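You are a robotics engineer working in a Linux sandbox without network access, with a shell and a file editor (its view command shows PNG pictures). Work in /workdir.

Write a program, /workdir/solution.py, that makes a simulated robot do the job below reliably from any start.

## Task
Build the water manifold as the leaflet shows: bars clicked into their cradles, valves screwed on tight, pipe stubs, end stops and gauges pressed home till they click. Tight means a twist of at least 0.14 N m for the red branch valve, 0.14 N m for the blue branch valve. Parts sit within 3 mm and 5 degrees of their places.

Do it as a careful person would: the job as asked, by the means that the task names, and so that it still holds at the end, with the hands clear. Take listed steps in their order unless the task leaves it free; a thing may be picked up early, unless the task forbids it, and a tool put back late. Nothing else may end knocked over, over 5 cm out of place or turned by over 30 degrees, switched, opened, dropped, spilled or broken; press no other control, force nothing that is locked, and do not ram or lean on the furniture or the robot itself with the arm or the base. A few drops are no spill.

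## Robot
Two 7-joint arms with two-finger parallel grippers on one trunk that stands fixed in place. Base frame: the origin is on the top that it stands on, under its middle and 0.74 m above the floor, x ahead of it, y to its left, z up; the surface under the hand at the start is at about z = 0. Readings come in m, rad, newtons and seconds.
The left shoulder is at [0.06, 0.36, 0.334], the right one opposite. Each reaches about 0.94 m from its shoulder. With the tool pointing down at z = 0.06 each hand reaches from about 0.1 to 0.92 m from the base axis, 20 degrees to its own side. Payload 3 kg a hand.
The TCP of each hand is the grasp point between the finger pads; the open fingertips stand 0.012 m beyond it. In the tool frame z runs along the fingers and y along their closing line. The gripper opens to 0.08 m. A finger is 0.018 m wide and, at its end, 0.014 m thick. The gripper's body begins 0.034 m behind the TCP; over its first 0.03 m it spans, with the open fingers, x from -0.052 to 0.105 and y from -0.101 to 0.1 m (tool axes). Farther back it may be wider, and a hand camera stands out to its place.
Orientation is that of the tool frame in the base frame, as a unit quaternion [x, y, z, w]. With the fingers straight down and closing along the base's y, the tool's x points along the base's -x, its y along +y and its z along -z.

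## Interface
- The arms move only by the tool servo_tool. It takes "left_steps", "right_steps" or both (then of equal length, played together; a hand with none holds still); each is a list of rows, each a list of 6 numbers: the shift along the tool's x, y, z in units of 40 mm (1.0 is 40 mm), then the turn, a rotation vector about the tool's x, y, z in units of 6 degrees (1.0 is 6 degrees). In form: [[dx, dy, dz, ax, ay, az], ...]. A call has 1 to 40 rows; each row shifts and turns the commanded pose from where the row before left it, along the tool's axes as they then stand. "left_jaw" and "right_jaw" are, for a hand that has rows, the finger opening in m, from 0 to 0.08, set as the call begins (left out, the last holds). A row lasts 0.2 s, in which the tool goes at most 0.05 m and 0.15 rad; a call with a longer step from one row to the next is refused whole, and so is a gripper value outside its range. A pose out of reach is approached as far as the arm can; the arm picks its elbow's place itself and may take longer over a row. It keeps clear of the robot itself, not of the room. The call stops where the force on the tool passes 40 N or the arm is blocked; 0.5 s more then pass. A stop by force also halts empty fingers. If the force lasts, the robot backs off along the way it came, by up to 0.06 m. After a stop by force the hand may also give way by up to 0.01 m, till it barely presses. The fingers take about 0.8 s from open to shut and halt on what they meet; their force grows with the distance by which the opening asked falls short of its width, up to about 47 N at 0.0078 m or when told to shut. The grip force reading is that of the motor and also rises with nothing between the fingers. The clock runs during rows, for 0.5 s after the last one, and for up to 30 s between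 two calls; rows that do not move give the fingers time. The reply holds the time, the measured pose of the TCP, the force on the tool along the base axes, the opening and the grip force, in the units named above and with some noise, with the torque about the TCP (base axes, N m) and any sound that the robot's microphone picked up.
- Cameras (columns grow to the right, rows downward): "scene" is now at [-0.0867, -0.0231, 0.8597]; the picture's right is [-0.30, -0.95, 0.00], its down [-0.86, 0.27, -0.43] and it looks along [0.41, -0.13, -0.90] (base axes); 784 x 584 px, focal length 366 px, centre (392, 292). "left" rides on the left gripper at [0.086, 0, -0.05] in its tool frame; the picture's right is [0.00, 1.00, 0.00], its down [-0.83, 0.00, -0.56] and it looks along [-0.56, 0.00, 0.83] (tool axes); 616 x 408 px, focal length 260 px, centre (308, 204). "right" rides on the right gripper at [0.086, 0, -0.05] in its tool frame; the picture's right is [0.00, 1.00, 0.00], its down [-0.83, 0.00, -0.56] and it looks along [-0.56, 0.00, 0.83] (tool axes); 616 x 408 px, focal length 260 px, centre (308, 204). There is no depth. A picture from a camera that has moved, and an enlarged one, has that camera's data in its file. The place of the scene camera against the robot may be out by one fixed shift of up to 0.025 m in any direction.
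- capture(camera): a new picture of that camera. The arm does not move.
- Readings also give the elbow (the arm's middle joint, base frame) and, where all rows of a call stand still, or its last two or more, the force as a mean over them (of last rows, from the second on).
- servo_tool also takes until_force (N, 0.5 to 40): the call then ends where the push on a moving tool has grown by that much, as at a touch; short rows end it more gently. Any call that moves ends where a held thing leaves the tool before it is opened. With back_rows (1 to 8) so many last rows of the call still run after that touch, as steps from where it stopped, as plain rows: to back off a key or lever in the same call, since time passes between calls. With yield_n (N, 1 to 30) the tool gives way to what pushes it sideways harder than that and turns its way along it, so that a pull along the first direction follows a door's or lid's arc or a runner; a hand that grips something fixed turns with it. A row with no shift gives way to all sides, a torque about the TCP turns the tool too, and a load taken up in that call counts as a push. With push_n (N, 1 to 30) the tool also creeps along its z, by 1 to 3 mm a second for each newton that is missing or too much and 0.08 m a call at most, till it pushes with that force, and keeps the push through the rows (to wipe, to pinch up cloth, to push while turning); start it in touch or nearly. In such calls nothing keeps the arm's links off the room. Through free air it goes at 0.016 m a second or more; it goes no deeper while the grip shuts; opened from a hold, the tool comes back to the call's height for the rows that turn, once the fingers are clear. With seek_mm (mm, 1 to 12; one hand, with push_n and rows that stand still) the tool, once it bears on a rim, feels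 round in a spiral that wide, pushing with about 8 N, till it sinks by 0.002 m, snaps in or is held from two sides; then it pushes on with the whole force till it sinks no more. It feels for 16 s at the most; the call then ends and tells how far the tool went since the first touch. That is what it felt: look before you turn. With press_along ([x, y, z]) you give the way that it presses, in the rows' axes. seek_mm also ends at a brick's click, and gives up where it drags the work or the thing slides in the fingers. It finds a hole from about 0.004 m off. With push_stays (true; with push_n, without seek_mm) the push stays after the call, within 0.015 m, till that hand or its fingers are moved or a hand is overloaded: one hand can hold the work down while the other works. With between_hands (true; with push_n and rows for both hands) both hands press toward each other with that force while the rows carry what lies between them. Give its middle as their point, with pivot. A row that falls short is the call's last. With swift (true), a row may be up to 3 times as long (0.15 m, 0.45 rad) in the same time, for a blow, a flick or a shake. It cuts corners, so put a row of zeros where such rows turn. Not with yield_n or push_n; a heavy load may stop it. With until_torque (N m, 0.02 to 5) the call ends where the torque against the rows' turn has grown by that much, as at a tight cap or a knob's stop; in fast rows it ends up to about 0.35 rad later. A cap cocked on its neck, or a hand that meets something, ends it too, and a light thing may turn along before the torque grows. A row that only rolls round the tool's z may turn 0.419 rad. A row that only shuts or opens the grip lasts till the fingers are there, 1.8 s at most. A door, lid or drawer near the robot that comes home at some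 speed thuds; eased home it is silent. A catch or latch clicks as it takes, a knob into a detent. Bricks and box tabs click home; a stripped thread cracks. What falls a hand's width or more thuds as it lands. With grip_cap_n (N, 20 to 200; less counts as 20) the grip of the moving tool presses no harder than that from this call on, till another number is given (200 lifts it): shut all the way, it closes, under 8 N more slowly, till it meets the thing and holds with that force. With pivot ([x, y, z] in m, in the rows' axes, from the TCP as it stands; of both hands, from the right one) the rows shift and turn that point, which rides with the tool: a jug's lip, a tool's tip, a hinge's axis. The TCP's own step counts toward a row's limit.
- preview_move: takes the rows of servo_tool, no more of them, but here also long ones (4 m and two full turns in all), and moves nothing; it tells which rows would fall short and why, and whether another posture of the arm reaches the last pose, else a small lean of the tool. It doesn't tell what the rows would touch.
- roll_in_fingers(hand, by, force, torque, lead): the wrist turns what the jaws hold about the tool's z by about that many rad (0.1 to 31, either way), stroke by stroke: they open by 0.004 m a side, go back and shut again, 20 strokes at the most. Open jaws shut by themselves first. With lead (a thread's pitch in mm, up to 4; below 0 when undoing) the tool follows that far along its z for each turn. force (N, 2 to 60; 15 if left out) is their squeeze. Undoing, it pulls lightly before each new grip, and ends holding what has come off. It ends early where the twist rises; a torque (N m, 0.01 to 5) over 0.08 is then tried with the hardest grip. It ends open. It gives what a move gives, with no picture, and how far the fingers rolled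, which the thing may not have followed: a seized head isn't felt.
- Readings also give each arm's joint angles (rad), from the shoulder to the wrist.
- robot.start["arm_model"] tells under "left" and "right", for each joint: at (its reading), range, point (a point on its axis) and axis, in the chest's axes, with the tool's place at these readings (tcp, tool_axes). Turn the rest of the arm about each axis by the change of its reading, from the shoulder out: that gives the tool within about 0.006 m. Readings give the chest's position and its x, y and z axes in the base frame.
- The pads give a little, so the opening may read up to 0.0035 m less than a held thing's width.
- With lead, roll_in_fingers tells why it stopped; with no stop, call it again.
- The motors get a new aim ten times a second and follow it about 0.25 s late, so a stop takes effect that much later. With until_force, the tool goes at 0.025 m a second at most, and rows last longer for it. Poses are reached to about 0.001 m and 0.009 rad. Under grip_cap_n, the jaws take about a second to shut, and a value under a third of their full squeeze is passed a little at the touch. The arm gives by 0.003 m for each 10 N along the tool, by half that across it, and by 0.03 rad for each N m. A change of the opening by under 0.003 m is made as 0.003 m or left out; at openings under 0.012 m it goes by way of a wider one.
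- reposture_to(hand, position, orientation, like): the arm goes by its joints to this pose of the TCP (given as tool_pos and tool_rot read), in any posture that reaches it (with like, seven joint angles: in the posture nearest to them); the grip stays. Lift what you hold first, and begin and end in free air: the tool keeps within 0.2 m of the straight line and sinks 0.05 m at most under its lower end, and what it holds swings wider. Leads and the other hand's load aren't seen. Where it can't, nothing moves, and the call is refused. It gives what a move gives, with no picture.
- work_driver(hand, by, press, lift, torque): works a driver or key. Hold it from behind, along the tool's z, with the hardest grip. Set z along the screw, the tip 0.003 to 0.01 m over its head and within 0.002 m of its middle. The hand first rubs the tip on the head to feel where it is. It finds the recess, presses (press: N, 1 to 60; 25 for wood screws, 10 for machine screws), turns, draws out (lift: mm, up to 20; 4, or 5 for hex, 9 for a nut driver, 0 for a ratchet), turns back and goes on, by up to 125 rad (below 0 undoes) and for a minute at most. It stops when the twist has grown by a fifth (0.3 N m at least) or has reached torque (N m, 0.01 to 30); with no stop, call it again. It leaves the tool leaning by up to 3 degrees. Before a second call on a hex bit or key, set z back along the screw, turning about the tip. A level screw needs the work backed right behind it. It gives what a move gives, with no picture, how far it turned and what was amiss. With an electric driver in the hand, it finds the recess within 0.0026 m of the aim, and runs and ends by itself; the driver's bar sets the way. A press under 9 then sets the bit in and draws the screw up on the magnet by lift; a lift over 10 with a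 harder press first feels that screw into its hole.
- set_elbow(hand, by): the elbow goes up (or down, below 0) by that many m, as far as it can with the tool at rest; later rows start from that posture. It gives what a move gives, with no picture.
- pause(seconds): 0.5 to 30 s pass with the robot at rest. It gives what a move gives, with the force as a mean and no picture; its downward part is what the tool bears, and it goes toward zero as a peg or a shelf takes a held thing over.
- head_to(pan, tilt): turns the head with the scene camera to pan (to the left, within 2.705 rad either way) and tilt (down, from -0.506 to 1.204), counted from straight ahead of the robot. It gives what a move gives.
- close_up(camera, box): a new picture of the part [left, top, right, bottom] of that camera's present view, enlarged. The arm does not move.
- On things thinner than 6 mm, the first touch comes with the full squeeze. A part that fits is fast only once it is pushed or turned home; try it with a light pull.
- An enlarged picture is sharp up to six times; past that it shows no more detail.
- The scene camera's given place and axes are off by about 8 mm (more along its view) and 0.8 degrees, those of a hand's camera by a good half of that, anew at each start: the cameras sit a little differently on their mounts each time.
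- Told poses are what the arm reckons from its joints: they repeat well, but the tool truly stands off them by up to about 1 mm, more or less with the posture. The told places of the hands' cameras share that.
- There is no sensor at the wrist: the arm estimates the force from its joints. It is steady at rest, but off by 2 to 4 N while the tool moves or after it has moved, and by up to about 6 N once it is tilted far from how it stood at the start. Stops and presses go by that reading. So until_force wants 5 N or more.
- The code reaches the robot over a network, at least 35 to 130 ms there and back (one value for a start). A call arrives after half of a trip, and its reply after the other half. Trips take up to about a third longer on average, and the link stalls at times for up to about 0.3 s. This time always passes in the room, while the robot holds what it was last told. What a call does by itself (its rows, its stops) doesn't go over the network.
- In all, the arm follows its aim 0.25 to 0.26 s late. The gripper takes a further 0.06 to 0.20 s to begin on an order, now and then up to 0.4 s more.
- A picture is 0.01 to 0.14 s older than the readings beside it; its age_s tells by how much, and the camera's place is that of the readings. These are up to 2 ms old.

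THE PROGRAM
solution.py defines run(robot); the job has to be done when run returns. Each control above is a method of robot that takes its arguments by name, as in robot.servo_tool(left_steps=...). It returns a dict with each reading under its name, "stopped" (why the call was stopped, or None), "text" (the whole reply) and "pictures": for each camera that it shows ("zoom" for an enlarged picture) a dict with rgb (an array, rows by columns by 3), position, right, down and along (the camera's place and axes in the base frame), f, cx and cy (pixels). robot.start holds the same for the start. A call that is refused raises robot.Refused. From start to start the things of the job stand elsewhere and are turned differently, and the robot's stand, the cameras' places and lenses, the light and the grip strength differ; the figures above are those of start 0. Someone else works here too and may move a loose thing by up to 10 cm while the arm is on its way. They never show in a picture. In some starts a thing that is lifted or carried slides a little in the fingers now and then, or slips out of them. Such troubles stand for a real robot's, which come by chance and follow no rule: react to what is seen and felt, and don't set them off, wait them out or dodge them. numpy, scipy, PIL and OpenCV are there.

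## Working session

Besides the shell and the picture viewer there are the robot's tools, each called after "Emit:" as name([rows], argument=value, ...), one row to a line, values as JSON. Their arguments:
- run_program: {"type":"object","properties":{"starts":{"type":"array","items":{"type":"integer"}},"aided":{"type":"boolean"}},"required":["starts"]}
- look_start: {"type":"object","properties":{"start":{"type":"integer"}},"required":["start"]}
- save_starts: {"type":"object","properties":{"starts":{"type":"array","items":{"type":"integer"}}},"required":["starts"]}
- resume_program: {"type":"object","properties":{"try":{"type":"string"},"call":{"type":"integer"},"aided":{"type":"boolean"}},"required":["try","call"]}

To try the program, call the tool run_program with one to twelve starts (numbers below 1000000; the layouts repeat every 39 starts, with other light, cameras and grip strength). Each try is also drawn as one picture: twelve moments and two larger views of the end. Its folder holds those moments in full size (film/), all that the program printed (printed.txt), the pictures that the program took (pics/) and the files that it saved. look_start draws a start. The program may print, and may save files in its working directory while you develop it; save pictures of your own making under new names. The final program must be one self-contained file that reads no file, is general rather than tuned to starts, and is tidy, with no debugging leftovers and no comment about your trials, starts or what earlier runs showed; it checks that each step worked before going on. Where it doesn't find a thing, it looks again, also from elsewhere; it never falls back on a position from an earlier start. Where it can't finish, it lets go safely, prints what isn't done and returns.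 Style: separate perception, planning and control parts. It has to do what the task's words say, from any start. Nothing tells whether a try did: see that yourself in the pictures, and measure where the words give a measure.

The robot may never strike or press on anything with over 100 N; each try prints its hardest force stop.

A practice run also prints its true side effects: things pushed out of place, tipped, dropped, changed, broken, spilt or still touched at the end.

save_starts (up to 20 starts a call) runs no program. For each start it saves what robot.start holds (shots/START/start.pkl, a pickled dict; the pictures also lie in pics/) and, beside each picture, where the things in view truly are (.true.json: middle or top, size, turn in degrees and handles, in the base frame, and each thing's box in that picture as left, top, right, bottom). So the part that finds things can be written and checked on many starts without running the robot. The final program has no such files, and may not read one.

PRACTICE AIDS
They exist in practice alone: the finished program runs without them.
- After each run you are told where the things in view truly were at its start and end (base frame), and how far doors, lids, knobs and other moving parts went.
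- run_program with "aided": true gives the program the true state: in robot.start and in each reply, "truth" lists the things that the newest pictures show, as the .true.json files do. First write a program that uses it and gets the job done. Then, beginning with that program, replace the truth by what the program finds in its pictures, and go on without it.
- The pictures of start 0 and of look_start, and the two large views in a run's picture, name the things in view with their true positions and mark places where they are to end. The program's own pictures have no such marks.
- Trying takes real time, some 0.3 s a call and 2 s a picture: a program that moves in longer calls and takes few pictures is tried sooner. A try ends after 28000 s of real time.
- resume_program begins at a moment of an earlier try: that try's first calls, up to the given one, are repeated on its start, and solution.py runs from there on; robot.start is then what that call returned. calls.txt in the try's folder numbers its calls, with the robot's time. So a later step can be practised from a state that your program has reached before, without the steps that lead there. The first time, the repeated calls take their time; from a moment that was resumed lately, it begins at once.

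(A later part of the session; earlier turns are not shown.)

```bash
cd /workdir && cat src/00_head.py src/24_fit.py
```

```text
"""Builds the water manifold of the leaflet with a two-armed robot."""
import functools
import itertools
from collections import Counter
from dataclasses import dataclass, replace

import cv2
import numpy as np
from scipy.spatial import ConvexHull, KDTree
from scipy.spatial.transform import Rotation

MM = 0.001
DEG = np.pi / 180
HANDS = ("left", "right")
EX, EY, EZ = np.eye(3)
ALL_ROUND = np.arange(24) * 15 * DEG


def other(hand):
    return HANDS[hand == "left"]


# ======================================================================================
# Geometry
# ======================================================================================

def without(things, thing):
    return [t for t in things if t is not thing]


def unit(v):
    v = np.asarray(v, float)
    return v / np.maximum(np.linalg.norm(v, axis=-1, keepdims=True), 1e-12)


def wrap(angle):
    return (angle + np.pi) % (2 * np.pi) - np.pi


def rot(axis, angle):
    """Rotation matrices about one unit axis, for one angle or an array of them."""
    k = np.array([[0, -axis[2], axis[1]], [axis[2], 0, -axis[0]], [-axis[1], axis[0], 0]])
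    a = np.asarray(angle, float)[..., None, None]
    return np.eye(3) + np.sin(a) * k + (1 - np.cos(a)) * (k @ k)


def frame(R=np.eye(3), p=(0, 0, 0)):
    """4 x 4 poses from rotations and positions."""
    R, p = np.asarray(R, float), np.asarray(p, float)
    T = np.zeros(np.broadcast_shapes(R.shape[:-2], p.shape[:-1]) + (4, 4))
    T[..., :3, :3], T[..., :3, 3], T[..., 3, 3] = R, p, 1
    return T


def shift(x=0.0, y=0.0, z=0.0):
    return frame(p=(x, y, z))


def spin(axis, angle, point=(0, 0, 0)):
    """Poses that turn about the line through a point."""
    R = rot(axis, angle)
    return frame(R, np.asarray(point, float) - R @ np.asarray(point, float))


def turn_onto(u, v):
    """The least turn that brings one direction onto another."""
    return spin(unit(np.cross(u, v)), np.arccos(np.clip(unit(u) @ unit(v), -1, 1)))


def twist(v):
    """The pose of a small step: three shifts and a rotation vector."""
    return frame(Rotation.from_rotvec(v[3:]).as_matrix(), v[:3])


def inverse(T):
    Rt = np.swapaxes(T[..., :3, :3], -1, -2)
    return frame(Rt, -(Rt @ T[..., :3, 3:])[..., 0])


def carry(T, points):
    """Points (n x 3, or a single one) moved by one pose or a stack of poses."""
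    points = np.asarray(points, float)
    if points.ndim == 1:
        return T[..., :3, :3] @ points + T[..., :3, 3]
    return points @ np.swapaxes(T[..., :3, :3], -1, -2) + T[..., None, :3, 3]


def rotvec(R):
    return Rotation.from_matrix(R).as_rotvec()


def gap(A, B):
    """Distance and angle between two poses."""
    return np.linalg.norm(A[:3, 3] - B[:3, 3]), np.linalg.norm(rotvec(A[:3, :3].T @ B[:3, :3]))


def between(A, B, n):
    """n poses on the straight way from A to B, the last being B."""
    s = np.arange(1, n + 1)[:, None] / n
    turn = Rotation.from_rotvec(s * rotvec(A[:3, :3].T @ B[:3, :3])).as_matrix()
    return frame(A[:3, :3] @ turn, A[:3, 3] + s * (B[:3, 3] - A[:3, 3]))


def within(points, area, margin=0.0):
    """Whether points lie over an area, given by two corners, and this far from its edge."""
    xy = np.asarray(points)[..., :2]
    return ((xy > np.add(area[0], margin)) & (xy < np.subtract(area[1], margin))).all(-1)


def heading(v):
    return np.arctan2(v[1], v[0])


def flat(angle):
    return np.array([np.cos(angle), np.sin(angle), 0.0])


def pointing_down(yaw):
    """Tool axes with the fingers straight down; the hand camera looks toward the yaw."""
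    return rot(EZ, yaw) @ np.diag([-1.0, 1.0, -1.0])


def raised(T, height):
    return shift(z=height) @ T


# ======================================================================================
# Perception: fitting shapes to the colour edges of pictures
# ======================================================================================

FROM_AFAR = np.array([12, 8, 5, 3, 1.5, 0.8]) * MM  # how far off borders are sought, round by round


def outline(view, thing, others, count=260):
    """Visible colour borders of a thing: points, their normals in the picture, inner colours."""
    starts, ends, solids = [], [], []
    for k, solid in enumerate(thing.shape.solids):
        corners = carry(thing.pose, solid.corners)
        if solid.colour != ANY and view.local(corners)[:, 2].min() > 0.01:
            ring = corners[cv2.convexHull(view.project(corners).astype(np.float32), returnPoints=False)[:, 0]]
            starts.append(ring), ends.append(np.roll(ring, -1, 0)), solids.append(np.full(len(ring), k))
    if not starts:
        return np.zeros((0, 3)), np.zeros((0, 2)), np.zeros(0, int)
    starts, ends, solids = np.concatenate(starts), np.concatenate(ends), np.concatenate(solids)
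    step = view.project(ends) - view.project(starts)
    length = np.linalg.norm(step, axis=1) + 1e-9
    total = np.cumsum(length)
    along = np.arange(1, total[-1], max(total[-1] / (2 * count), 2.0))
    edge = np.searchsorted(total, along)
    points = ends[edge] - (ends - starts)[edge] * ((total[edge] - along) / length[edge])[:, None]
    normals = unit(step[edge, ::-1] * [1, -1])
    pixels = view.project(points)
    keep = view.shows(points, 4)
    points, normals, pixels, solids = points[keep], normals[keep], pixels[keep], solids[edge][keep]
    things = [thing] + [o for o in others if o is not thing]
    n = len(points)
    depth, owner, solid, colour = view.trace(
        np.concatenate([pixels - 0.7 * normals, pixels + 0.7 * normals, pixels + 3 * normals]), things)
    inner, outer, beyond = colour[:n], colour[n:2 * n], colour[2 * n:]
    covered = (owner[n:2 * n] > 0) & (depth[n:2 * n] < depth[:n] - 2 * MM)
    keep = (owner[:n] == 0) & (solid[:n] == solids) & (inner != outer) & (inner != beyond) & ~covered
    return points[keep], normals[keep], inner[keep]


def edge_offsets(view, points, normals, inner, reach):
    """How far along its normal each border really lies (pixels), and how clear it is (0..1)."""
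    span = max(reach * view.f / np.median(view.local(points)[:, 2]), 3.0)
    steps = np.linspace(-1.25 * span, 1.25 * span, 2 * int(min(1.25 * span, 30) + 1) + 1)
    profile = view.sample(view.project(points)[:, None] + steps[:, None] * normals[:, None])
    profile = np.take_along_axis(profile, inner[:, None, None], 2)[..., 0]
    fall = profile[:, :-1] - profile[:, 1:]
    places = (steps[:-1] + steps[1:]) / 2
    wide = cv2.boxFilter(fall, -1, (5, 1), normalize=False, borderType=cv2.BORDER_CONSTANT)
    best = (wide * (1 - 0.5 * (places / span) ** 2)).argmax(1)
    window = np.maximum(fall, 0) * (np.abs(np.arange(len(places)) - best[:, None]) <= 3) + 1e-9
    return (window * places).sum(1) / window.sum(1), wide[np.arange(len(best)), best].clip(0, 1)


def edge_terms(view, thing, others, reach):
    """Least-squares terms of a thing's borders: misfit (m), weight, and its slope in a base twist."""
    points, normals, inner = outline(view, thing, others)
    if len(points) < 6:
        return np.zeros(0), np.zeros(0), np.zeros((0, 6))
    offsets, clear = edge_offsets(view, points, normals, inner, reach)
    p = view.local(points)
    misfit = offsets * p[:, 2] / view.f
    across = np.c_[normals, -(normals * p[:, :2]).sum(1) / p[:, 2]] @ view.pose[:3, :3].T
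    scale = max(0.35 * reach, 0.8 * np.median(p[:, 2]) / view.f)
    weight = soft((clear - 0.4) / 0.4) / (1 + (misfit / scale) ** 2) ** 2
    return misfit, weight, np.c_[across, np.cross(points, across)]


def twist_basis(anchor):
    """Matrix that turns a twist in the anchor's frame into a twist in the base frame."""
    R, p = anchor[:3, :3], anchor[:3, 3]
    return np.block([[R, np.cross(p, R.T).T], [np.zeros((3, 3)), R]])


def fit(thing, views, others, anchor, spread, reaches=(6 * MM, 3 * MM, 1.5 * MM, 0.8 * MM)):
    """Moves a thing till its borders lie on those of the pictures; gives the share that does.

    `spread` tells how far it is expected to shift along and turn about the anchor's axes.
    """
    start, spread = thing.pose, np.r_[spread, 0.4 * MM]  # the last unknown lets all borders swell alike
    state, support = np.zeros(7), 0.0
    for reach in reaches:
        for _ in range(2):
            terms = [edge_terms(view, thing, others, reach) for view in views]
            misfit, weight, slope = (np.concatenate(t) for t in zip(*terms))
            if len(misfit) < 6:
                return 0.0
            basis = twist_basis(anchor @ frame(p=state[:3]))
            J = np.c_[slope @ basis, np.ones(len(misfit))] * spread
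            w = weight / (0.25 * reach) ** 2 * min(1.0, 40 / len(misfit))
            scaled = np.divide(state, spread, out=np.zeros(7), where=spread > 0)
            state += spread * np.linalg.solve(J.T @ (J * w[:, None]) + np.eye(7), J.T @ (w * (misfit - state[6])) - scaled)
            thing.pose = anchor @ twist(state[:6]) @ inverse(anchor) @ start
            support = float((weight > 0.03).mean())
    return support


def fit_on_bench(thing, views, others, reaches=(6 * MM, 3 * MM, 1.5 * MM)):
    """Fits a thing that can only slide and turn on a level surface."""
    round_ = thing.kind in ROUND and abs(thing.axis[2]) > 0.99
    spread = (0.01, 0.01, 0, 0, 0, 0 if round_ else 0.2)
    return fit(thing, views, others, frame(p=thing.middle), spread, reaches)


def fit_freely(thing, views, others):
    """Fits a thing that may lie anyhow to views from several sides."""
    return fit(thing, views, others, frame(p=thing.middle), (0.01, 0.01, 0.01, 0.3, 0.3, 0.3), FROM_AFAR)


def fit_in_hand(thing, tool, width, views, others):
    """Fits a held thing, which may have slid or turned between the pads; gives the share of borders found."""
    closing = tool[:3, 1]
    along = unit(np.cross(np.cross(closing, thing.axis if abs(thing.axis @ closing) < 0.7 else tool[:3, 2]), closing))
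    anchor = frame(np.c_[np.cross(closing, along), closing, along], tool[:3, 3])
    by_stud = thing.kind == "bar" and width < BAR_TOP - 4 * MM
    swivels = np.array([0, 17, -17] if by_stud or thing.kind == "valve" else [0]) * DEG
    droops = np.array([0, 20, -20, 40, -40, 58, -58] if by_stud else [0]) * DEG
    roll, start = 0.15 if swivels.any() else 0.01 * (thing.kind == "bar"), thing.pose
    tilt = 0.01 if thing.kind in ("end stop", "gauge") else 0.15  # these are too squat for a tilt to show
    best = fit(thing, views, others, anchor, (1 * MM, 0.5 * MM, 0.7 * MM, 0.002, 0.004, roll))
    for swivel, droop in itertools.product(swivels, droops):
        slipped = Thing(thing.kind, thing.colour, spin(closing, droop, tool[:3, 3]) @ spin(along, swivel, tool[:3, 3]) @ start)
        support = fit(slipped, views, others, anchor, (4 * MM, 1 * MM, 5 * MM, 0.01, tilt, roll), FROM_AFAR)
        if support > best + 0.05:
            thing.pose, best = slipped.pose, support
    return best


# Borders of light and dark at a finger's pad (mm, y from its face): two ends, a count, and the way to the dark side.
PAD_BORDERS = [((8.75, 9.45, -4.5), (8.75, 9.35, 9), 16, -EY), ((8.75, 1.5, 10.55), (8.75, 8.5, 10.55), 6, -EZ),
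               ((8.75, 10.5, 10.55), (8.75, 13, 10.55), 3, EZ), ((-8.75, 1.5, -5.95), (-8.75, 7.5, -5.95), 6, EZ)]


def fit_to_fingers(pictures, opening, on_tool):
    """Shifts a hand camera's pose on the tool till the fingers' pads lie where its pictures show them."""
    grey = np.mean([picture["rgb"].mean(-1) for picture in pictures], axis=0, dtype=np.float32)
    level, view = np.sqrt(cv2.GaussianBlur(grey, (0, 0), 0.8)), View(pictures[0], on_tool, (0, 0))
    borders = [(side * (point * MM + opening / 2 * EY), side * dark) for a, b, count, dark in PAD_BORDERS
               for point in np.linspace(a, b, count) for side in np.array([(1, 1, 1), (1, -1, 1)])]
    points, darker = np.swapaxes(borders, 0, 1)
    best = np.zeros(3)
    for step, count in ((1 * MM, 15), (0.3 * MM, 5), (0.08 * MM, 5)):
        tries = best + step * np.array(list(itertools.product(range(-count, count + 1), repeat=3)))
        light, dark = (cv2.remap(level, view.project(points + side * max(step, 0.25 * MM) * darker - tries[:, None])
                                 .astype(np.float32), None, cv2.INTER_LINEAR) for side in (-1, 1))
        best = tries[(light - dark).sum(1).argmax()]
    return shift(*best) @ on_tool


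def fit_to_board(views, board, on_tool):
    """Turns a hand camera's pose about the TCP till its views agree on the board, which is fitted too."""
    spread = np.array([0.01, 0.01, 0.01, 0.02, 0.02, 0.05, 0.4 * MM])  # the camera's turn, the board's move, a swell
    tools, start, state = [view.pose @ inverse(on_tool) for view in views], board.pose, np.zeros(7)
    for reach in np.repeat((12 * MM, 6 * MM, 3 * MM, 1.5 * MM), 3):
        H, g = np.eye(7), -state / spread
        for view, tool in zip(views, tools):
            view.pose = tool @ twist(np.r_[0, 0, 0, state[:3]]) @ on_tool
            misfit, weight, slope = edge_terms(view, board, [], reach)
            J = np.c_[-slope @ twist_basis(tool)[:, 3:], slope @ twist_basis(board.pose)[:, [0, 1, 5]], np.ones(len(slope))]
            w = weight / (0.25 * reach) ** 2 * 40 / max(len(misfit), 40)
            H, g = H + (J * spread).T @ (J * spread * w[:, None]), g + (J * spread).T @ (w * (misfit - state[6]))
        state = state + spread * np.linalg.solve(H, g)
        board.pose = start @ twist(np.r_[state[3:5], 0, 0, 0, state[5]])
    return twist(np.r_[0, 0, 0, state[:3]]) @ on_tool


# How well a seen colour (column) bears out an expected one (row).
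LIKENESS = np.array([[1, -1, -1, -1, -1, -1, 0],
                     [-1, 1, 0, 0, 0, 0, 0],
                     [-1, 0, 1, -0.7, -1, -0.3, -0.2],
                     [-1, 0, -0.7, 1, -1, -0.5, -0.3],
                     [-1, -1, -1, -1, 1, -0.5, -0.3],
                     [-1, -1, -1, -1, -1, 1, 0.2],
                     [-1, 0, -0.7, -1, -1, 1, 1],
                     [0, 0, 0, 0, 0, 0, 0]], np.float32)
TELLING = np.array([0, 1, 1, 2.5, 2.5, 1, 1, 0], np.float32)  # the weight of each colour


def agreement(thing, views, others):
    """How well the pictures bear a thing out (-1..1), and how much of it they show (m2, share).

    Where another thing of the same colour stands behind it, a picture tells nothing.
    """
    others, points = without(others, thing), thing.points[::5]
    score = area = shown = 0.0
    for view in views:
        pixels = view.project(np.r_[points, carry(thing.pose, thing.shape.corners)])
        in_frame = (view.contains(pixels[:len(points)]) & (view.local(points)[:, 2] > 0.01)).mean()
        if in_frame < 0.05:
            continue
        low, high = np.maximum(pixels.min(0), 0), np.minimum(pixels.max(0), view.size - 1)
        step = np.sqrt(np.prod(high - low) / 900)
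        grid = np.stack(np.meshgrid(*(np.arange(a, b, step) for a, b in zip(low, high))), -1).reshape(-1, 2)
        depth, _, _, colour = view.trace(grid, [thing])
        on = TELLING[colour] > 0
        grid, depth, colour = grid[on], depth[on], colour[on]
        other_depth, _, _, other_colour = view.trace(grid, others)
        seen = view.shows(view.eye + view.rays(grid) * depth[:, None]) & (depth < other_depth)
        telling = seen & (colour != other_colour)
        if telling.any():
            weight = (TELLING[colour] * (step * depth / view.f) ** 2)[telling]
            likeness = (view.sample(grid[None, telling])[0] * LIKENESS[colour[telling]]).sum(1).clip(-1, 1)
            score, area, shown = score + weight @ likeness, area + weight.sum(), max(shown, in_frame * seen.mean())
    return score / max(area, 1e-9), area, shown
```

```bash
cd /workdir && cat src/80_job.py src/12_parts.py
```

```text
# ======================================================================================
# The job
# ======================================================================================

class Job:
    """Works through the leaflet, and deals with what goes wrong on the way."""

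    def __init__(self, robot):
        self.body = Body(robot)
        self.pilot = Pilot(self.body)
        self.scene = self.pilot.scene
        self.planner = Planner(self.body.arms, self.scene, self.body.posture)
        self.fitter = Fitter(self.pilot, self.planner)
        self.places, self.mendings = [], 0

    def carry_out(self, move, place=None):
        """Makes a move, unless the look before it shows that it has to be planned anew."""
        fitter = self.fitter
        try:
            tool = fitter.approach(move)
            if tool is None:
                if move.thing not in self.scene.loose and self.scene.missing():
                    self.planner.shunned.append(move.pick)
                    self.pilot.look_over(move.thing.middle)
                return
            fitter.take(move, tool)
            if move.way == "mount":
                fitter.mount(place)
            elif move.way == "slide":
                fitter.slide(move)
            else:
                fitter.set_down(move.drop, move.target)
        except Setback as setback:
            self.planner.shunned += [move.drop if fitter.move else move.pick] * (1 + isinstance(setback, OutOfReach))
            self.recover(move.hand, setback)

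    def recover(self, hand, setback):
        """Puts back what a hand still holds, gets it clear, and looks how things stand."""
        fitter, where = self.fitter, self.body.tool(hand)[:3, 3]
        if where[2] < 0.25:
            fitter.lift(hand, 0.04)
        if fitter.move and self.body.width(hand) > 5 * MM:
            where = fitter.move.thing.middle
            try:
                fitter.set_down(fitter.move.pick, fitter.move.thing.pose)
            except Setback as new_setback:
                setback = new_setback
                self.let_go()
        fitter.move = None
        if isinstance(setback, Astray):
            where = setback.part.middle
            self.undo(next(place for place in self.places if place.part is setback.part))
        if self.scene.missing() or not isinstance(setback, OutOfReach):
            self.pilot.look_over(where)

    def undo(self, place):
        """Counts a mounted part among the loose ones again, unless it is screwed on or carries another."""
        place.done = False
        if not place.turns and not any(p.base is place and p.part in self.scene.mounted for p in self.places):
            self.scene.mounted.remove(place.part)
            self.scene.loose.append(Thing(place.part.kind, place.part.colour, place.part.pose))
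            place.clicks = 0

    def let_go(self):
        """Lowers a held part onto whatever is under it, and opens the fingers."""
        fitter = self.fitter
        if fitter.move:
            hand = fitter.move.hand
            tool = self.body.tool(hand)
            if self.body.width(hand) > 5 * MM:
                fitter.lower(hand, raised(tool, -fitter.held().points[:, 2].min()))
            fitter.release(PICK_LIFT)

    def fetch(self, place):
        """Gets a part to its place."""
        offsets = iter([(0, 0), (0.06, 0.06), (-0.04, -0.06)])
        for _ in range(14):
            self.mend(place)
            if place.part in self.scene.mounted or (place.base and not place.base.done):
                return
            move = self.planner.next_move(place)
            if move:
                self.carry_out(move, place)
            elif (offset := next(offsets, None)) is None:
                return
            elif self.scene.missing():
                self.pilot.look_everywhere(offset)
            else:
                for part in self.planner.parts_for(place):
                    self.pilot.look_over(part.middle + np.r_[offset, 0])

    def attempt(self, skill, *arguments):
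        try:
            skill(*arguments)
        except Setback as setback:
            self.recover(min(HANDS, key=lambda h: self.body.tool(h)[2, 3]), setback)

    def screw(self, place):
        Screwer(self.fitter, place).screw()

    def press(self, part, clicks):
        """Presses on a mounted part if a click is wanting."""
        if part in self.scene.mounted and self.body.clicks < clicks:
            self.attempt(self.fitter.press_home, part, clicks)

    def mend(self, place):
        """Presses the bars again, that of a place first, where a click is wanting and a thing was heard to spring out."""
        clicks = max(place.clicks, self.clicks_due())
        if self.body.clicks >= clicks:
            self.mendings = 2 * self.body.pops
        elif self.mendings < 2 * self.body.pops:
            self.mendings += 1
            bars = [p.part for p in self.places if p.done and p.base is None]
            for bar in sorted(bars, key=lambda bar: bar is not place.bar):
                self.press(bar, clicks)

    def fasten(self, place):
        """Presses a mounted part till it clicks, or screws it tight. A bar that stays loose is to be put on anew."""
        is_valve = place.part.kind == "valve"
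        for _ in range(3):
            if not is_valve:
                self.press(place.part, place.clicks)
            self.mend(place)
            if is_valve and place.part in self.scene.mounted and not place.tight and place.turns < 2 * THREAD_TURNS + 1:
                self.attempt(self.screw, place)
        if place.part in self.scene.mounted:
            place.done = place.tight if is_valve else self.body.clicks >= place.clicks
            if not place.done and place.base is None:
                self.undo(place)

    def clicks_due(self):
        return sum(place.done and place.part.kind != "valve" for place in self.places)

    def work(self):
        self.pilot.survey()
        self.places = leaflet_steps(self.scene.board)
        for thing in list(self.planner.hemmed_in(self.places)):
            move = thing in self.scene.loose and self.planner.first_of([(thing, None, 1)])
            if move:
                self.carry_out(move)
        for place in self.places * 2:
            for _ in range(2):
                if not place.done and (place.base is None or place.base.done):
                    self.fetch(place)
                    self.fasten(place)
        for place in self.places:
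            if place.done and place.part.kind in ("bar", "end stop", "gauge"):
                self.press(place.part, self.clicks_due())

    def finish(self):
        """Gets the hands clear, and tells what is left undone."""
        self.let_go()
        for hand in HANDS:
            try:
                self.pilot.park(hand)
            except Setback:
                self.fitter.lift(hand, 0.1)
        undone = [str(place.part) for place in self.places if not place.done]
        if self.body.clicks < self.clicks_due():
            undone.append("a part that sprang out is not clicked in again")
        print("Not done: " + ", ".join(undone) if undone or not self.places else "The manifold is built.")


def run(robot):
    job = Job(robot)
    try:
        job.work()
    except (Setback, robot.Refused) as trouble:
        print(f"The work had to stop: {trouble}")
    job.finish()


# ======================================================================================
# The things of the job
# ======================================================================================

ROWS = {RED: -47.3 * MM, BLUE: 47.3 * MM}  # the bars' places across the board
BOARD_TOP, CRADLE_FLOOR = 12 * MM, 20 * MM
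STUD_PITCH = 80 * MM
BAR_TOP, STUD_TOP, VALVE_TOP = 28 * MM, 40 * MM, 58 * MM
NECK_FLATS, FOOT_FLATS = 45 * DEG, 60 * DEG  # a valve's neck has eight sides, its foot six; each has a corner at the lever
RACK_HOLES, RACK_FLOOR, RACK_TOP = (-60 * MM, 0.0, 60 * MM), 5 * MM, 25 * MM
LENGTHS = {"short stub": 70 * MM, "long stub": 100 * MM}
PARTS = Counter({("end stop", BRASS): 4, ("gauge", WHITE): 2, **{
    (kind, colour): count for colour in ROWS for kind, count in
    (("bar", 1), ("valve", 3), ("short stub", 2), ("long stub", 1))}})
ROUND = ("short stub", "long stub", "end stop", "gauge")
ON_SIDE = spin(EY, np.pi / 2)  # lays a thing's z along x


def board_shape():
    solids = [box(WOOD, (-88.3, 88.3), (-150, 150), (0, 12))]
    for (colour, x), end in itertools.product(ROWS.items(), (1, -1)):
        at = shift(x / MM)
        solids += [box(colour, (-19, 19), (end * 90.8, end * 120.4), (12, 19.5), at),
                   box(colour, (-19, 19), (end * 116, end * 120.4), (19.5, 30.3), at)]
        solids += [box(colour, (side * 14.8, side * 19), (end * 90.8, end * 116), (19.5, 35), at) for side in (1, -1)]
    return Shape(solids, 5 * MM)


def bar_shape(colour):
    ends = (-114, -50, -30, 30, 50, 114)
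    section = [(side * y, 14 + up * z) for y, z in ((14, 11.5), (13.3, 13.3), (11.5, 14)) for side in (1, -1) for up in (1, -1)]
    solids = [Solid(colour if k % 2 else BRASS, [(x, y, z) for x in ends[k:k + 2] for y, z in section]) for k in range(5)]
    return Shape(solids + [rod(BRASS, 10.25, 28, 40, 16, shift(x)) for x in (-80, 0, 80)])


def valve_shape(colour):
    """The lever stands out along x."""
    return Shape([rod(BRASS, 16.17, 0, 14, 6), rod(BRASS, 12.9, 14, 39), rod(BRASS, 12, 39, 53.3),
                  rod(colour, 12.6, 53.3, 58), rod(BRASS, 9.6, 57, 58.1),
                  rod(ANY, 8, 57.5, 58.2, 12), rod(ANY, 10.5, -0.05, 1, 12),
                  rod(BRASS, 4.2, 12, 18, 8, shift(z=28) @ ON_SIDE),
                  Solid(colour, [(x, y * (5 - cut), 28 + z * (15.3 - cut)) for x, cut in
                                 ((18, 1.2), (19.3, 0), (22.9, 0), (24.2, 1.2)) for y in (1, -1) for z in (1, -1)])])


def socket():
    """The open end of an end stop or a gauge: its dark ring, its rim and its bore."""
    return [rod(ANY, 12.4, 0, 3.5), rod(BRASS, 12, -0.03, 0.5), rod(BRASS, 8, -0.06, 0.5, 12)]


def leaflet_shape():
    """The card, which faces -x, and the room that its easel takes."""
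    card = box(WHITE, (0, 1), (-214, 214), (0, 306), shift(z=2) @ spin(EY, 30 * DEG))
    easel = Solid(ANY, [(x, y, z) for x, z in ((2, 0), (155, 265), (170, 0)) for y in (-212, 212)])
    return Shape([card, easel], 8 * MM)


def arm_foot_shape():
    """The fixed foot of an arm with the column above it, a little larger than it is."""
    plate = [(x, side * y, z) for x, y in ((78, 20), (60, 55), (10, 83), (-60, 100), (-160, 66))
             for side in (1, -1) for z in (0, 25)]
    hood = lathe(ANY, [(74, 0), (74, 60), (64, 145)], 16).corners / MM
    return Shape([Solid(ANY, np.r_[plate, hood, [(-130, 55, 115), (-130, -55, 115)]]), rod(ANY, 63, 145, 250, 16)], 7 * MM)


def mast_shape():
    """The post of the scene camera, with room for its head."""
    neck = Solid(ANY, [(x, y, z) for front, z in ((42, 70), (16, 220)) for x in (-170, front) for y in (-40, 40)])
    return Shape([rod(ANY, 54, 0, 70, 12), neck, box(ANY, (-170, 20), (-40, 40), (220, 700)),
                  box(ANY, (-200, 40), (-130, 130), (700, 960))], 12 * MM)


@functools.cache
def shape_of(kind, colour):
    if kind in LENGTHS:
        length = LENGTHS[kind] / MM
        return Shape([rod(colour, 8, 0, length), rod(ANY, 6, -0.02, 1, 12), rod(ANY, 6, length - 1, length + 0.02, 12)], 3 * MM)
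    return {"board": board_shape,
            "leaflet": leaflet_shape,
            "arm foot": arm_foot_shape,
            "mast": mast_shape,
            "clutter": lambda: Shape([box(ANY, (-60, 840), (-950, 950), (105, 110))], 25 * MM),
            "back of the bench": lambda: Shape([Solid(ANY, [(x, y, z) for y in (-620, 620) for x, z in
                                                            ((500, 110), (590, 275), (840, 275))])], 25 * MM),
            "bar": lambda: bar_shape(colour),
            "valve": lambda: valve_shape(colour),
            "rack": lambda: Shape([box(WOOD, (-85.3, 85.3), (-22.8, 22.8), (0, 24.5))]),
            "end stop": lambda: Shape(socket() + [lathe(BRASS, [(12.3, 3.5), (12.4, 22.5), (10.2, 25)])]),
            "gauge": lambda: Shape(socket() + [rod(BRASS, 12.2, 3.5, 25), rod(GREY, 19.5, 24.9, 26), rod(ANY, 20.9, 25, 39),
                                               rod(WHITE, 20.5, 39, 40)])}[kind]()


@dataclass
class Rest:
    """A way to rest on the bench, with the turns in which it is worth trying."""
    pose: np.ndarray
    yaws: np.ndarray


@functools.cache
def rest_poses(kind):
    def resting(turn, turns=2 * np.pi, step=15 * DEG):
        shape = shape_of(kind, RED)
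        x, y, _ = carry(turn, shape.middle)
        return Rest(shift(-x, -y, -carry(turn, shape.corners)[:, 2].min()) @ turn, np.arange(0, turns - 1e-6, step))
    upright, over = np.eye(4), spin(EX, np.pi)
    if kind == "bar":
        return [resting(upright, np.pi, 4 * DEG), resting(spin(EX, np.pi / 2), step=4 * DEG)]
    if kind == "valve":
        return [resting(upright, step=30 * DEG), resting(over, step=30 * DEG)] + [
            resting(ON_SIDE @ spin(EZ, roll * DEG)) for roll in (90, -90, 150, -150, 60, -60)]
    if kind in LENGTHS:
        return [resting(ON_SIDE, np.pi, 8 * DEG), resting(upright, DEG)]
    if kind in ("end stop", "gauge"):
        tilt = spin(EY, -19 * DEG if kind == "gauge" else 0)
        return [resting(upright, DEG), resting(over, DEG), resting(tilt @ ON_SIDE, step=20 * DEG)]
    return [resting(upright, np.pi, 5 * DEG) if kind == "rack" else resting(upright, step=6 * DEG)]


@dataclass(eq=False)
class Thing:
    """Something in the room, with its pose in the base frame."""
    kind: str
    colour: int
    pose: np.ndarray
    shape: Shape = None

    def __post_init__(self):
        self.shape = self.shape or shape_of(self.kind, self.colour)

    def __str__(self):
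        return {RED: "red ", BLUE: "blue "}.get(self.colour, "") + self.kind

    @property
    def middle(self):
        return carry(self.pose, self.shape.middle)

    @property
    def axis(self):
        return self.pose[:3, 2]

    @property
    def points(self):
        return carry(self.pose, self.shape.points)

    @property
    def racked(self):
        return self.kind in LENGTHS and self.axis[2] > 0.9 and self.pose[2, 3] > RACK_FLOOR / 2


@functools.cache
def hand_shape(opening_mm):
    """The gripper in the tool's frame: two fingers, body, box and camera."""
    solids = []
    for side in (1, -1):
        def finger(outline):
            return Solid(ANY, [(x * half, side * (opening_mm / 2 + y), z) for half, y, z in outline for x in (1, -1)])
        solids += [finger([(9, y, z) for y in (0, 14.3) for z in (-6, 12)]),
                   finger([(9.5, 4, -6), (9.5, 15.5, -2), (10.5, 26.5, -20), (10.5, 26.5, -34), (10.5, 9, -34)])]
    return Shape(solids + [box(ANY, (-21, 21), (-104, 104), (-112, -34)), box(ANY, (-53, -21), (-17, 17), (-82, -44)),
                           box(ANY, (21, 80), (-6, 6), (-100, -68)),
                           box(ANY, (-13, 13), (-15, 15), (-13, 13), shift(93, 0, -66) @ spin(EY, -34 * DEG))])
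```

```bash
cd /workdir && cat src/60_body.py src/62_pilot.py; cat dev/trace.py
```

```text
# ======================================================================================
# Control: the robot's calls
# ======================================================================================

GIVE = np.array([0.12, 0.12, 0.3]) * MM  # how far the arm yields for each newton
PLAY = 0.9 * MM  # the arm follows its aim no closer than this


class Setback(Exception):
    """A step did not work out, and the job may go on another way."""


class OutOfReach(Setback):
    """The arm can't do what was planned; nothing has been touched."""


class Body:
    """Moves the arms and keeps their newest readings."""
    ROW_UNITS = np.repeat([40 * MM, 6 * DEG], 3)

    def __init__(self, robot):
        self.robot, self.reading, self.reply = robot, dict(robot.start), {}
        self.snaps = self.pops = 0  # how many things have been heard to click home, and to pop out
        self.arms = {hand: Arm(robot.start, hand) for hand in HANDS}
        self.aims = {hand: self.tool(hand) for hand in HANDS}  # the commanded poses, from which servo rows count

    def call(self, name, **arguments):
        self.reply = getattr(self.robot, name)(**arguments)
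        self.reading.update(self.reply)
        heard = str(self.reply.get("heard", ""))
        self.snaps, self.pops = self.snaps + heard.count("snap"), self.pops + heard.count("pop")
        return self.reply

    @property
    def clicks(self):
        return self.snaps - self.pops

    def tool(self, hand):
        return frame(Rotation.from_quat(self.reading[hand + "_tool_rot"]).as_matrix(), self.reading[hand + "_tool_pos"])

    def posture(self, hand):
        return np.array(self.reading[hand + "_joint angles"])

    def width(self, hand):
        return self.reading[hand + "_gripper_width"]

    def force(self, hand):
        return np.array(self.reply.get(hand + "_mean force", self.reading[hand + "_force"]))

    def moment(self, hand):
        return np.array(self.reading[hand + "_moment"])

    def balls(self, hand):
        return self.arms[hand].balls(self.posture(hand))

    def rest(self, seconds=0.5):
        self.call("pause", seconds=seconds)

    def note_aim(self, hand, aim):
        """Notes the commanded pose; an arm that was stopped or fell short aims where it is."""
        distance, angle = gap(aim, self.tool(hand))
        self.aims[hand] = self.tool(hand) if self.reply["stopped"] or distance > 20 * MM or angle > 0.1 else aim

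    def rows(self, hand, poses, step, turn):
        """Servo rows through a list of poses."""
        rows, here = [], self.aims[hand]
        for goal in poses:
            distance, angle = gap(here, goal)
            for pose in between(here, goal, int(max(distance / step, angle / turn)) + 1):
                move = inverse(here) @ pose
                rows.append(np.r_[move[:3, 3], rotvec(move[:3, :3])] / self.ROW_UNITS)
                here = pose
        return np.array(rows).tolist()

    def reaches(self, hand, goal):
        """Whether the robot itself deems a straight way to a pose possible."""
        rows = self.rows(hand, [goal], 0.02, 0.3)
        return f"{hand} hand would fall short" not in self.robot.preview_move(**{hand + "_steps": rows})

    def servo(self, hand, rows, jaw=None, **options):
        if jaw is not None:
            options[hand + "_jaw"] = float(jaw)
        self.call("servo_tool", **{hand + "_steps": rows}, **options)
        if "push_n" in options:
            self.note_aim(hand, raised(self.tool(hand), -GIVE[2] * options["push_n"]))
        else:
            self.note_aim(hand, functools.reduce(np.matmul, map(twist, rows * self.ROW_UNITS), self.aims[hand]))
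        return self.reply["stopped"]

    def glide(self, hand, *poses, step=0.02, turn=0.1, still=0, **options):
        """Moves the tool on straight lines; tells why it was stopped, if it was."""
        rows = self.rows(hand, poses, step, turn) + [[0.0] * 6] * still
        for first in range(0, len(rows), 40):
            stopped = self.servo(hand, rows[first:first + 40], **options)
            if stopped:
                return stopped
        return None

    def stay(self, hand, rows=1, **options):
        return self.servo(hand, [[0.0] * 6] * rows, **options)

    def nudge(self, hand, offset):
        """Shifts the commanded pose by an offset in the base frame, and waits for the force to settle."""
        return self.glide(hand, shift(*offset) @ self.aims[hand], step=3 * MM, still=3)

    def settle(self, hand, goal):
        """Brings the free tool to a pose, and takes out what it stands off by more than the arm's play."""
        self.glide(hand, goal, step=5 * MM, still=2)
        off = self.tool(hand)[:3, 3] - goal[:3, 3]
        if np.abs(off).max() > PLAY:
            self.nudge(hand, -off * (np.abs(off) > PLAY))

    def roll(self, hand, angle, offset=None):
        """Rolls the tool about its z: swiftly, or slowly with a small shift (base frame) on the way."""
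        n = int(abs(angle) / (0.4 if offset is None else 0.12)) + 1
        along = np.zeros(3) if offset is None else offset @ self.tool(hand)[:3, :3]
        return self.servo(hand, [[*along / (n * 40 * MM), 0.0, 0.0, angle / (n * 6 * DEG)]] * n)

    def set_jaws(self, hand, opening):
        """Sets the empty fingers; they can't make a small change, and go by way of a narrower opening."""
        if 1.5 * MM < abs(self.width(hand) - opening) < 4 * MM and opening > 0.02:
            self.stay(hand, jaw=opening - 8 * MM)
        if abs(self.width(hand) - opening) > 3 * MM:
            self.stay(hand, jaw=opening)

    def swing(self, hand, posture, tool=None, splits=2):
        """Goes by the joints to a posture; where the robot finds no way, by halves, and at last on a straight line."""
        arm = self.arms[hand]
        goal = arm.tool_pose(posture) if tool is None else tool
        try:
            reply = self.call("reposture_to", hand=hand, position=goal[:3, 3].tolist(), like=posture.tolist(),
                              orientation=Rotation.from_matrix(goal[:3, :3]).as_quat().tolist())
        except self.robot.Refused as refusal:
            if splits:
                self.swing(hand, (self.posture(hand) + posture) / 2, None, splits - 1)
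                self.swing(hand, posture, tool, splits - 1)
            elif self.glide(hand, goal, still=1) or gap(self.tool(hand), goal)[0] > 5 * MM:
                raise OutOfReach(f"the {hand} arm can't get there") from refusal
        else:
            self.note_aim(hand, goal)
            if reply["stopped"]:
                raise Setback(f"the {hand} arm was stopped: {reply['stopped']}")

    def travel(self, hand, route, tool=None):
        """Follows a route of postures in legs that are nearly straight for the tool."""
        arm, legs = self.arms[hand], []
        for a, b in zip(route, route[1:]):
            for n in range(1, 9):
                ends = a + np.linspace(0, 1, 2 * n + 1)[:, None] * (b - a)
                places = arm.tool_pose(ends)[:, :3, 3]
                bulge = np.linalg.norm(places[1::2] - (places[:-1:2] + places[2::2]) / 2, axis=1)
                if bulge.max() < 0.04 and np.abs(b - a)[:6].max() / n < 1.3:
                    break
            legs += list(ends[2::2])
        for k, posture in enumerate(legs):
            self.swing(hand, posture, tool if k == len(legs) - 1 else None)

    def picture(self, hand, box=None):
        if box is None:
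            return self.robot.capture(camera=hand)["pictures"][hand]
        return self.robot.close_up(camera=hand, box=[float(v) for v in box])["pictures"]["zoom"]

    def fine_picture(self, hand):
        """The whole view at twice its size, put together from four enlarged quarters."""
        h, w = np.array(self.robot.start["pictures"][hand]["rgb"].shape[:2]) / 2
        quarters = [[self.picture(hand, (x, y, x + w, y + h)) for x in (0, w)] for y in (0, h)]
        return {**quarters[0][0], "rgb": np.vstack([np.hstack([q["rgb"] for q in row]) for row in quarters])}


# ======================================================================================
# Control: getting about and looking round
# ======================================================================================

class Pilot:
    """Takes the hands to places along free ways, one at a time, and looks from there."""

    def __init__(self, body):
        self.body = body
        self.scene = Scene([arm.foot for arm in body.arms.values()])
        self.cameras = {h: Camera(body.reading["pictures"][h], body.tool(h)) for h in HANDS}

    def room(self, hand, other_postures=None):
        arms = self.body.arms
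        postures = self.body.posture(other(hand))[None] if other_postures is None else other_postures
        return Room(arms[hand], self.scene.things + self.scene.unseen, arms[other(hand)].balls(postures), self.scene.bench)

    def move(self, hand, posture, tool=None, load=None):
        load = load or Load(self.body.width(hand))
        route = Router(self.room(hand), load, self.body.posture(hand), posture).route()
        if route is None:
            raise OutOfReach(f"the {hand} arm has no free way")
        self.body.travel(hand, route, tool)

    def park(self, hand, posture=PARKS[0]):
        if np.abs(self.body.posture(hand) - posture).max() > 0.2:
            self.move(hand, posture)

    def make_room(self, station, load):
        """Parks the other arm in the nearest posture that leaves room at a station."""
        def room_left(park):
            free = self.room(station.hand, park[None]).link_clearance(np.array([station.low, station.posture]), load)
            return min(free.min(), 10 * MM)
        idle = other(station.hand)
        self.park(idle, max(sorted(PARKS, key=lambda park: np.abs(park - self.body.posture(idle)).max()), key=room_left))

    def go(self, station, load):
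        self.make_room(station, load)
        self.move(station.hand, station.posture, station.hover, load)
        if station.lift and not self.body.reaches(station.hand, station.tool):
            raise OutOfReach(f"the {station.hand} hand can't get down there")

    def go_empty(self, station, opening):
        """Takes an empty hand to a station. Its fingers open only there, where they are known to have room."""
        body, hand = self.body, station.hand
        body.set_jaws(hand, min(opening, body.width(hand)))
        self.go(station, Load(body.width(hand)))
        body.set_jaws(hand, opening)

    def shot(self, hand, picture):
        own = self.body.balls(hand)[:len(ARM_BALLS)]
        return Shot(picture, self.body.tool(hand), self.body.width(hand), np.r_[own, self.body.balls(other(hand))])

    def reach(self, hand, tools):
        """Takes a hand to the handiest of some tool poses and opens it wide, if it can get to one."""
        station = cheapest(stations(self.room(hand, PARKS), tools, Load(WIDE_OPEN), 0.0, self.body.posture(hand)))
        if station is None:
            return False
        try:
            self.go_empty(station, WIDE_OPEN)
        except Setback:
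            return False
        self.body.rest()
        return True

    def shoot_over(self, hand, places, height=0.45):
        """Pictures straight down from above those of the places that the hand gets to."""
        return [self.shot(hand, self.body.fine_picture(hand)) for x, y in places
                if self.reach(hand, self.cameras[hand].overhead((x, y, height), ALL_ROUND))]

    def seek_board(self):
        """Looks down on the middle of the bench till the board is seen."""
        for hand, x, y in (("left", 0.33, 0.0), ("left", 0.3, 0.2), ("right", 0.3, -0.2), ("right", 0.4, 0.0)):
            camera = self.cameras[hand]
            for shot in self.shoot_over(hand, [(x, y)], 0.5):
                camera.cast = colour_cast([camera.view(shot)], (0.3, 0.0))
                board = find_board(camera.view(shot), self.scene.fixed)
                if board:
                    return board
        raise Setback("the board is nowhere to be seen")

    def sweep(self, hand, offset=(0, 0)):
        """Pictures of one hand's half of the bench."""
        side, y = self.body.arms[hand].side, self.scene.board.middle[1]
        places = [(0.2, y + side * 0.12), (0.42, y + side * 0.12), (0.52, y + side * 0.42), (0.27, y + side * 0.45)]
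        return self.shoot_over(hand, np.add(places + [(0.08, side * 0.62)] * int(side * y > -0.15), offset))

    def circle(self, hand):
        """Pictures of the board from all sides."""
        above = self.scene.board.middle + 0.15 * EZ
        return [self.shot(hand, self.body.picture(hand)) for yaw in ALL_ROUND[3::6]
                if self.reach(hand, frame(pointing_down(yaw + np.array([0, -20, 20]) * DEG), above))]

    def survey(self):
        """Finds the board, learns how the cameras sit, and finds all that is on the bench."""
        scene, wide, board_poses = self.scene, [], []
        scene.set_board(self.seek_board())
        for hand, camera in self.cameras.items():
            far, near = self.sweep(hand), self.circle(hand)
            wide += camera.calibrate(far, near, scene.board) if far else []
            board_poses.append(scene.board.pose)
        scene.board.pose = between(*board_poses, 2)[0]
        leaflet = find_leaflet(wide, scene.board)
        scene.fixed += [leaflet] if leaflet else []
        scene.update(wide)
        scene.unseen = [] if leaflet else scene.unseen[1:]

    def look(self, hand, close=False):
        """What a hand's camera shows now; `close` adds an enlarged view of what is before the fingers."""
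        self.body.rest()
        pictures = [self.body.picture(hand)]
        if close:
            h, w = pictures[0]["rgb"].shape[:2]
            pictures.append(self.body.picture(hand, (0.25 * w, 0.35 * h, 0.75 * w, 0.85 * h)))
        return [self.cameras[hand].view(self.shot(hand, picture)) for picture in pictures]

    def views_over(self, place):
        """Views down on a place from one side after the other, by whichever hand gets there."""
        hands = sorted(HANDS, key=lambda h: abs(np.linalg.norm(self.body.arms[h].foot - place) - 0.4))
        offsets = ((0, 0), (0.04, 0.11), (0.04, -0.11), (0.13, 0), (-0.1, 0), (0.2, 0))
        for hand, offset in itertools.product(hands, offsets):
            yield from map(self.cameras[hand].view, self.shoot_over(hand, [place[:2] + offset], 0.38))

    def look_over(self, place):
        """Looks down on the things round a place from three sides."""
        views = list(itertools.islice(self.views_over(place), 3))
        self.scene.update(views, place, 0.22)
        self.scene.add_strays(views, place, 0.25)

    def look_everywhere(self, offset):
        """Looks the whole bench over for what is missing."""
        views = [camera.view(shot) for hand, camera in self.cameras.items() for shot in self.sweep(hand, offset)]
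        self.scene.update(views)
        self.scene.add_strays(views)


# ---------------- development tracing ----------------
import time,pickle,traceback,os
_L=open('log.txt','w');_J={}
def _log(*a):
    t=_J['job'].body.reading['t'] if _J else 0
    print('%6.1f #%d'%(t,_J.get('n',0)),*a,file=_L,flush=True)
def _mm(v): return np.round(np.asarray(v)*1000,1).tolist()
def _dg(v): return np.round(np.asarray(v)/DEG,1).tolist()
def _d(A,B):
    D=inverse(A)@B;return _mm(D[:3,3]),_dg(rotvec(D[:3,:3]))
def _wrap(cls,name,before=None,after=None):
    old=getattr(cls,name)
    def new(self,*a,**k):
        c=before(self,*a,**k) if before else None
        r=old(self,*a,**k)
        if after: after(self,c,r,*a,**k)
        return r
    setattr(cls,name,new)
def _wire(v,things,name):
    im=np.ascontiguousarray(v.rgb[...,::-1])
    for t in things:
        P,n,i=outline(v,t,things,count=500)
        for u in v.project(P).round().astype(int): im[u[1],u[0]]=(0,255,0)
    cv2.imwrite('o%04d_%s.jpg'%(_J['n'],name),im)
class _R:
    def __init__(s,r): s.r=r;s.start=r.start;s.Refused=r.Refused
    def __getattr__(s,n):
        f=getattr(s.r,n)
        def g(**k):
            _J['n']=_J.get('n',0)+1
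            try: r=f(**k)
            except s.r.Refused as e: _J['n']-=1;_log('REFUSED',n,str(e)[:40]);raise
            for p in (r.get('pictures') or {}).values(): p['nums']=[_J.get('p',0)];_J['p']=_J.get('p',0)+1
            if n=='roll_in_fingers' or r.get('heard') or r.get('stopped'):
                h=k.get('hand') or ('left' if 'left_steps' in k else 'right')
                st=str(r.get('stopped'));st=st.replace('the force on the tool changed by as much as was asked','touch').split(';')[0][-70:]
                _log('   ',n[:5],st,'heard',r.get('heard'),'pos',_mm(r.get(h+'_tool_pos',0)),'F',r.get(h+'_force'),'w',r.get(h+'_gripper_width'),*(('rolled',r.get('fingers rolled'),r.get('strokes'),'M',r.get(h+'_moment')) if n[0:2]=='ro' else ()))
            return r
        return g
def _scene(j): return [(t.kind,t.colour,t.pose) for t in j.scene.things]
_wrap(Pilot,'survey',None,lambda s,c,r:(_log('survey',len(s.scene.loose),'missing',dict(s.scene.missing()),'board',_mm(s.scene.board.pose[:3,3]),[_mm(c.on_tool[:3,3]) for c in s.cameras.values()]),pickle.dump(_scene(s),open('scene.pkl','wb'))))
_wrap(Pilot,'look_over',lambda s,p:_log('LOOK_OVER',_mm(p)))
_wrap(Pilot,'look_everywhere',lambda s,p:_log('LOOK_EVERYWHERE',dict(s.scene.missing())))
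_wrap(Planner,'next_move',lambda s,p:time.process_time(),lambda s,c,m,p:(_log('PLAN',p.part,'%.0fs'%(time.process_time()-c),*((m.hand,m.way,m.thing,_mm(m.thing.middle),'w',_mm(m.grasp.width),'lean',_dg([lean_of(m.pick.tool),lean_of(m.drop.tool)]),'to',_mm(m.drop.tool[:3,3]),'cost %.1f'%m.cost) if m else ('NONE',))),pickle.dump(_scene(s),open('scene_last.pkl','wb'))))
_fp=Body.fine_picture
def _fine(s,h): p=_fp(s,h);p['nums']=list(range(p['nums'][0],p['nums'][0]+4));return p
Body.fine_picture=_fine
def _cv(s,c,v,shot): v.spec=(shot.picture.get('nums'),None,s.cast,[carry(shot.tool,f.corners) for f in hand_shape(round(shot.opening/MM)).solids[:4]],shot.balls);v.cam=s
_wrap(Camera,'view',None,_cv)
_D=open('dump.pkl','wb')
def _dump(tag,views,things,extra): pickle.dump((tag,_J['n'],[(v.spec[0],v.pose)+v.spec[2:] for v in views],[(t.kind,t.colour,t.pose) for t in things],extra),_D);_D.flush()
def _str(s,c,r,views,*a):
    new=[t for t in s.loose if t not in c[0]];_log('  STRAYS %.0fs'%(time.process_time()-c[1]),[(str(t),_mm(t.middle),t.pose[2,:3].round(2).tolist()) for t in new],'missing',dict(s.missing()))
    if views: _wire(views[0],s.things,'stray')
_wrap(Scene,'add_strays',lambda s,v,*a:(_dump('stray',v,s.things,a),(list(s.loose),time.process_time()))[1],_str)
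_wrap(Scene,'confirm',None,lambda s,c,r,t,v:r or (_log('  UNCONFIRMED',t,_mm(t.middle)),_wire(v[0],s.things,'unconf')))
def _upd(s,c,r,views,*a):
    new=[t for t in s.loose if t not in c];gone=[t for t in c if t not in s.loose]
    if a and views and (new or gone):
        _log('  update new',[(str(t),_mm(t.middle),round(t.axis[2],1)) for t in new],'gone',[(str(t),_mm(t.middle)) for t in gone]);_wire(views[0],s.things,'upd')
_wrap(Scene,'update',lambda s,v,*a:(_dump('update',v,s.things,a[:2]),list(s.loose))[1],_upd)
_wrap(Fitter,'approach',None,lambda s,c,r,m:_log('  approach',None if r is None else _d(m.grasp.tool,r)))
_wrap(Fitter,'take',None,lambda s,c,r,m,t:_log('  took w',s.body.width(m.hand),s.body.reading[m.hand+'_gripper_force']))
_fih=fit_in_hand
def fit_in_hand(thing,tool,w,views,others):
    p=thing.pose;_dump('hold',views,others,(thing.kind,thing.colour,p,tool,w));r=_fih(thing,tool,w,views,others);D=inverse(tool)@thing.pose@inverse(p)@tool
    _log('  hold %.2f'%r,_mm(D[:3,3]),_dg(rotvec(D[:3,:3])));_J['views']=views;_wire(views[-1],[thing]+others,'hold');return r
def _aim(s,c,r,p):
    _J['home']=r;part=r@s.hold;_log('  aim part-nominal',_mm(part[:3,3]-p.part.pose[:3,3]),'tool',_mm(r[:3,3]))
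_wrap(Fitter,'aim',None,_aim)
_wrap(Fitter,"seek",None,lambda s,c,r,h,home:_log('  SEEK left',_mm(r),_mm(s.body.tool(h)[:3,3]-home[:3,3])))
_wrap(Fitter,'press',None,lambda s,c,r,h,z,*m:_log('  press',r,'F',(s.body.force(h)-z).round(0).tolist(),'zero',z.round(0).tolist()))
def _rel(s,lift):
    if s.move.way=='mount' and 'home' in _J: _log('  release at home+',_mm(s.body.tool(s.move.hand)[:3,3]-_J['home'][:3,3]),_d(_J['home'],s.body.tool(s.move.hand))[1])
_wrap(Fitter,'release',_rel)
_wrap(Fitter,'press_home',lambda s,p,c:_log('PRESS_HOME',p,s.body.clicks,c))
_wrap(Job,'undo',lambda s,p:_log('UNDO',p.part,_mm(p.part.middle)))
_wrap(Screwer,'study',None,lambda s,c,r:_log('  valve 0.00',*_d(s.valve.pose,r.pose)))
_wrap(Screwer,'restart_thread',lambda s,v,t:_log('  RESTART'))
_wrap(Screwer,'drive',None,lambda s,c,r,v,t:_log('  drove',t,s.place.tight,round(s.place.turns,2)))
_wrap(Screwer,'screw',lambda s:_log('SCREW',s.valve,_mm(s.valve.pose[:3,3])),lambda s,c,r:_log('  screwed',s.place.tight,round(s.place.turns,2)))
_wrap(Planner,'pressing_station',None,lambda s,c,r,p:_log('  pressing',r and (r.hand,_mm(carry(inverse(p.pose),r.tool[:3,3])),_dg(lean_of(r.tool)),round(r.cost,1))))
def _guard(s,p):
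    if time.process_time()-_J['c0']>1200 or time.time()-_J['t0']>5400: raise RuntimeError('dev guard')
_wrap(Job,'fetch',_guard)
_wrap(Planner,'next_move',_guard)
_wrap(Planner,'turning_station',None,lambda s,c,r,*a:_log('  turning',r and (r[0].hand,_dg(r[1:]),round(r[0].cost,1))))
_wrap(Fitter,'ease_in',lambda s,h,z,f,d:(s.body.tool(h)[2,3]-f,s.body.tool(h)[:3,3]),lambda s,c,r,h,z,f,d:c[0]>SUNK['bar'] and _log('  EASED from',_mm(c[0]),'way',d.round(1).tolist(),'moved',_mm(s.body.tool(h)[:3,3]-c[1])))
_wrap(Fitter,'put_on',None,lambda s,c,r,p:_log('  on:' if s.body.tool(s.move.hand)[2,3]-r[1]<SUNK[p.part.kind] else '  NOT SEATED','above',_mm(s.body.tool(s.move.hand)[2,3]-r[1]),'F',(s.body.force(s.move.hand)-r[0]).round(1).tolist()))
_wrap(Body,'reaches',None,lambda s,c,r,h,g:r or _log('  NO REACH',h,_mm(g[:3,3]),s.posture(h).tolist()))
def _sw(s,c,r,h,q,*a):
    if np.abs(s.posture(h)-q).max()>.3: _log('  POSTURE OFF',h,q.round(2).tolist(),s.posture(h).round(2).tolist())
_wrap(Body,'swing',None,_sw)
_C=open('calls.pkl','wb')
def _call(s,c,r,name,**k):
    pickle.dump((_J['n'],name,k,{a:b for a,b in r.items() if a not in('pictures','text')}),_C);_C.flush()
_wrap(Body,'call',None,_call)
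_wrap(Job,'recover',lambda s,h,e:_log('SETBACK',h,e,'w',s.body.width(h)))
def run(robot):
    t0=_J['t0']=time.time();_J['c0']=time.process_time();job=_J['job']=Job(_R(robot))
    try: job.work()
    except Exception as e: _log('CRASH',traceback.format_exc());print('CRASH',repr(e))
    job.finish();_log('END',[str(p.part) for p in job.places if not p.done],'real',round(time.time()-t0),'cpu',round(time.process_time()))
```

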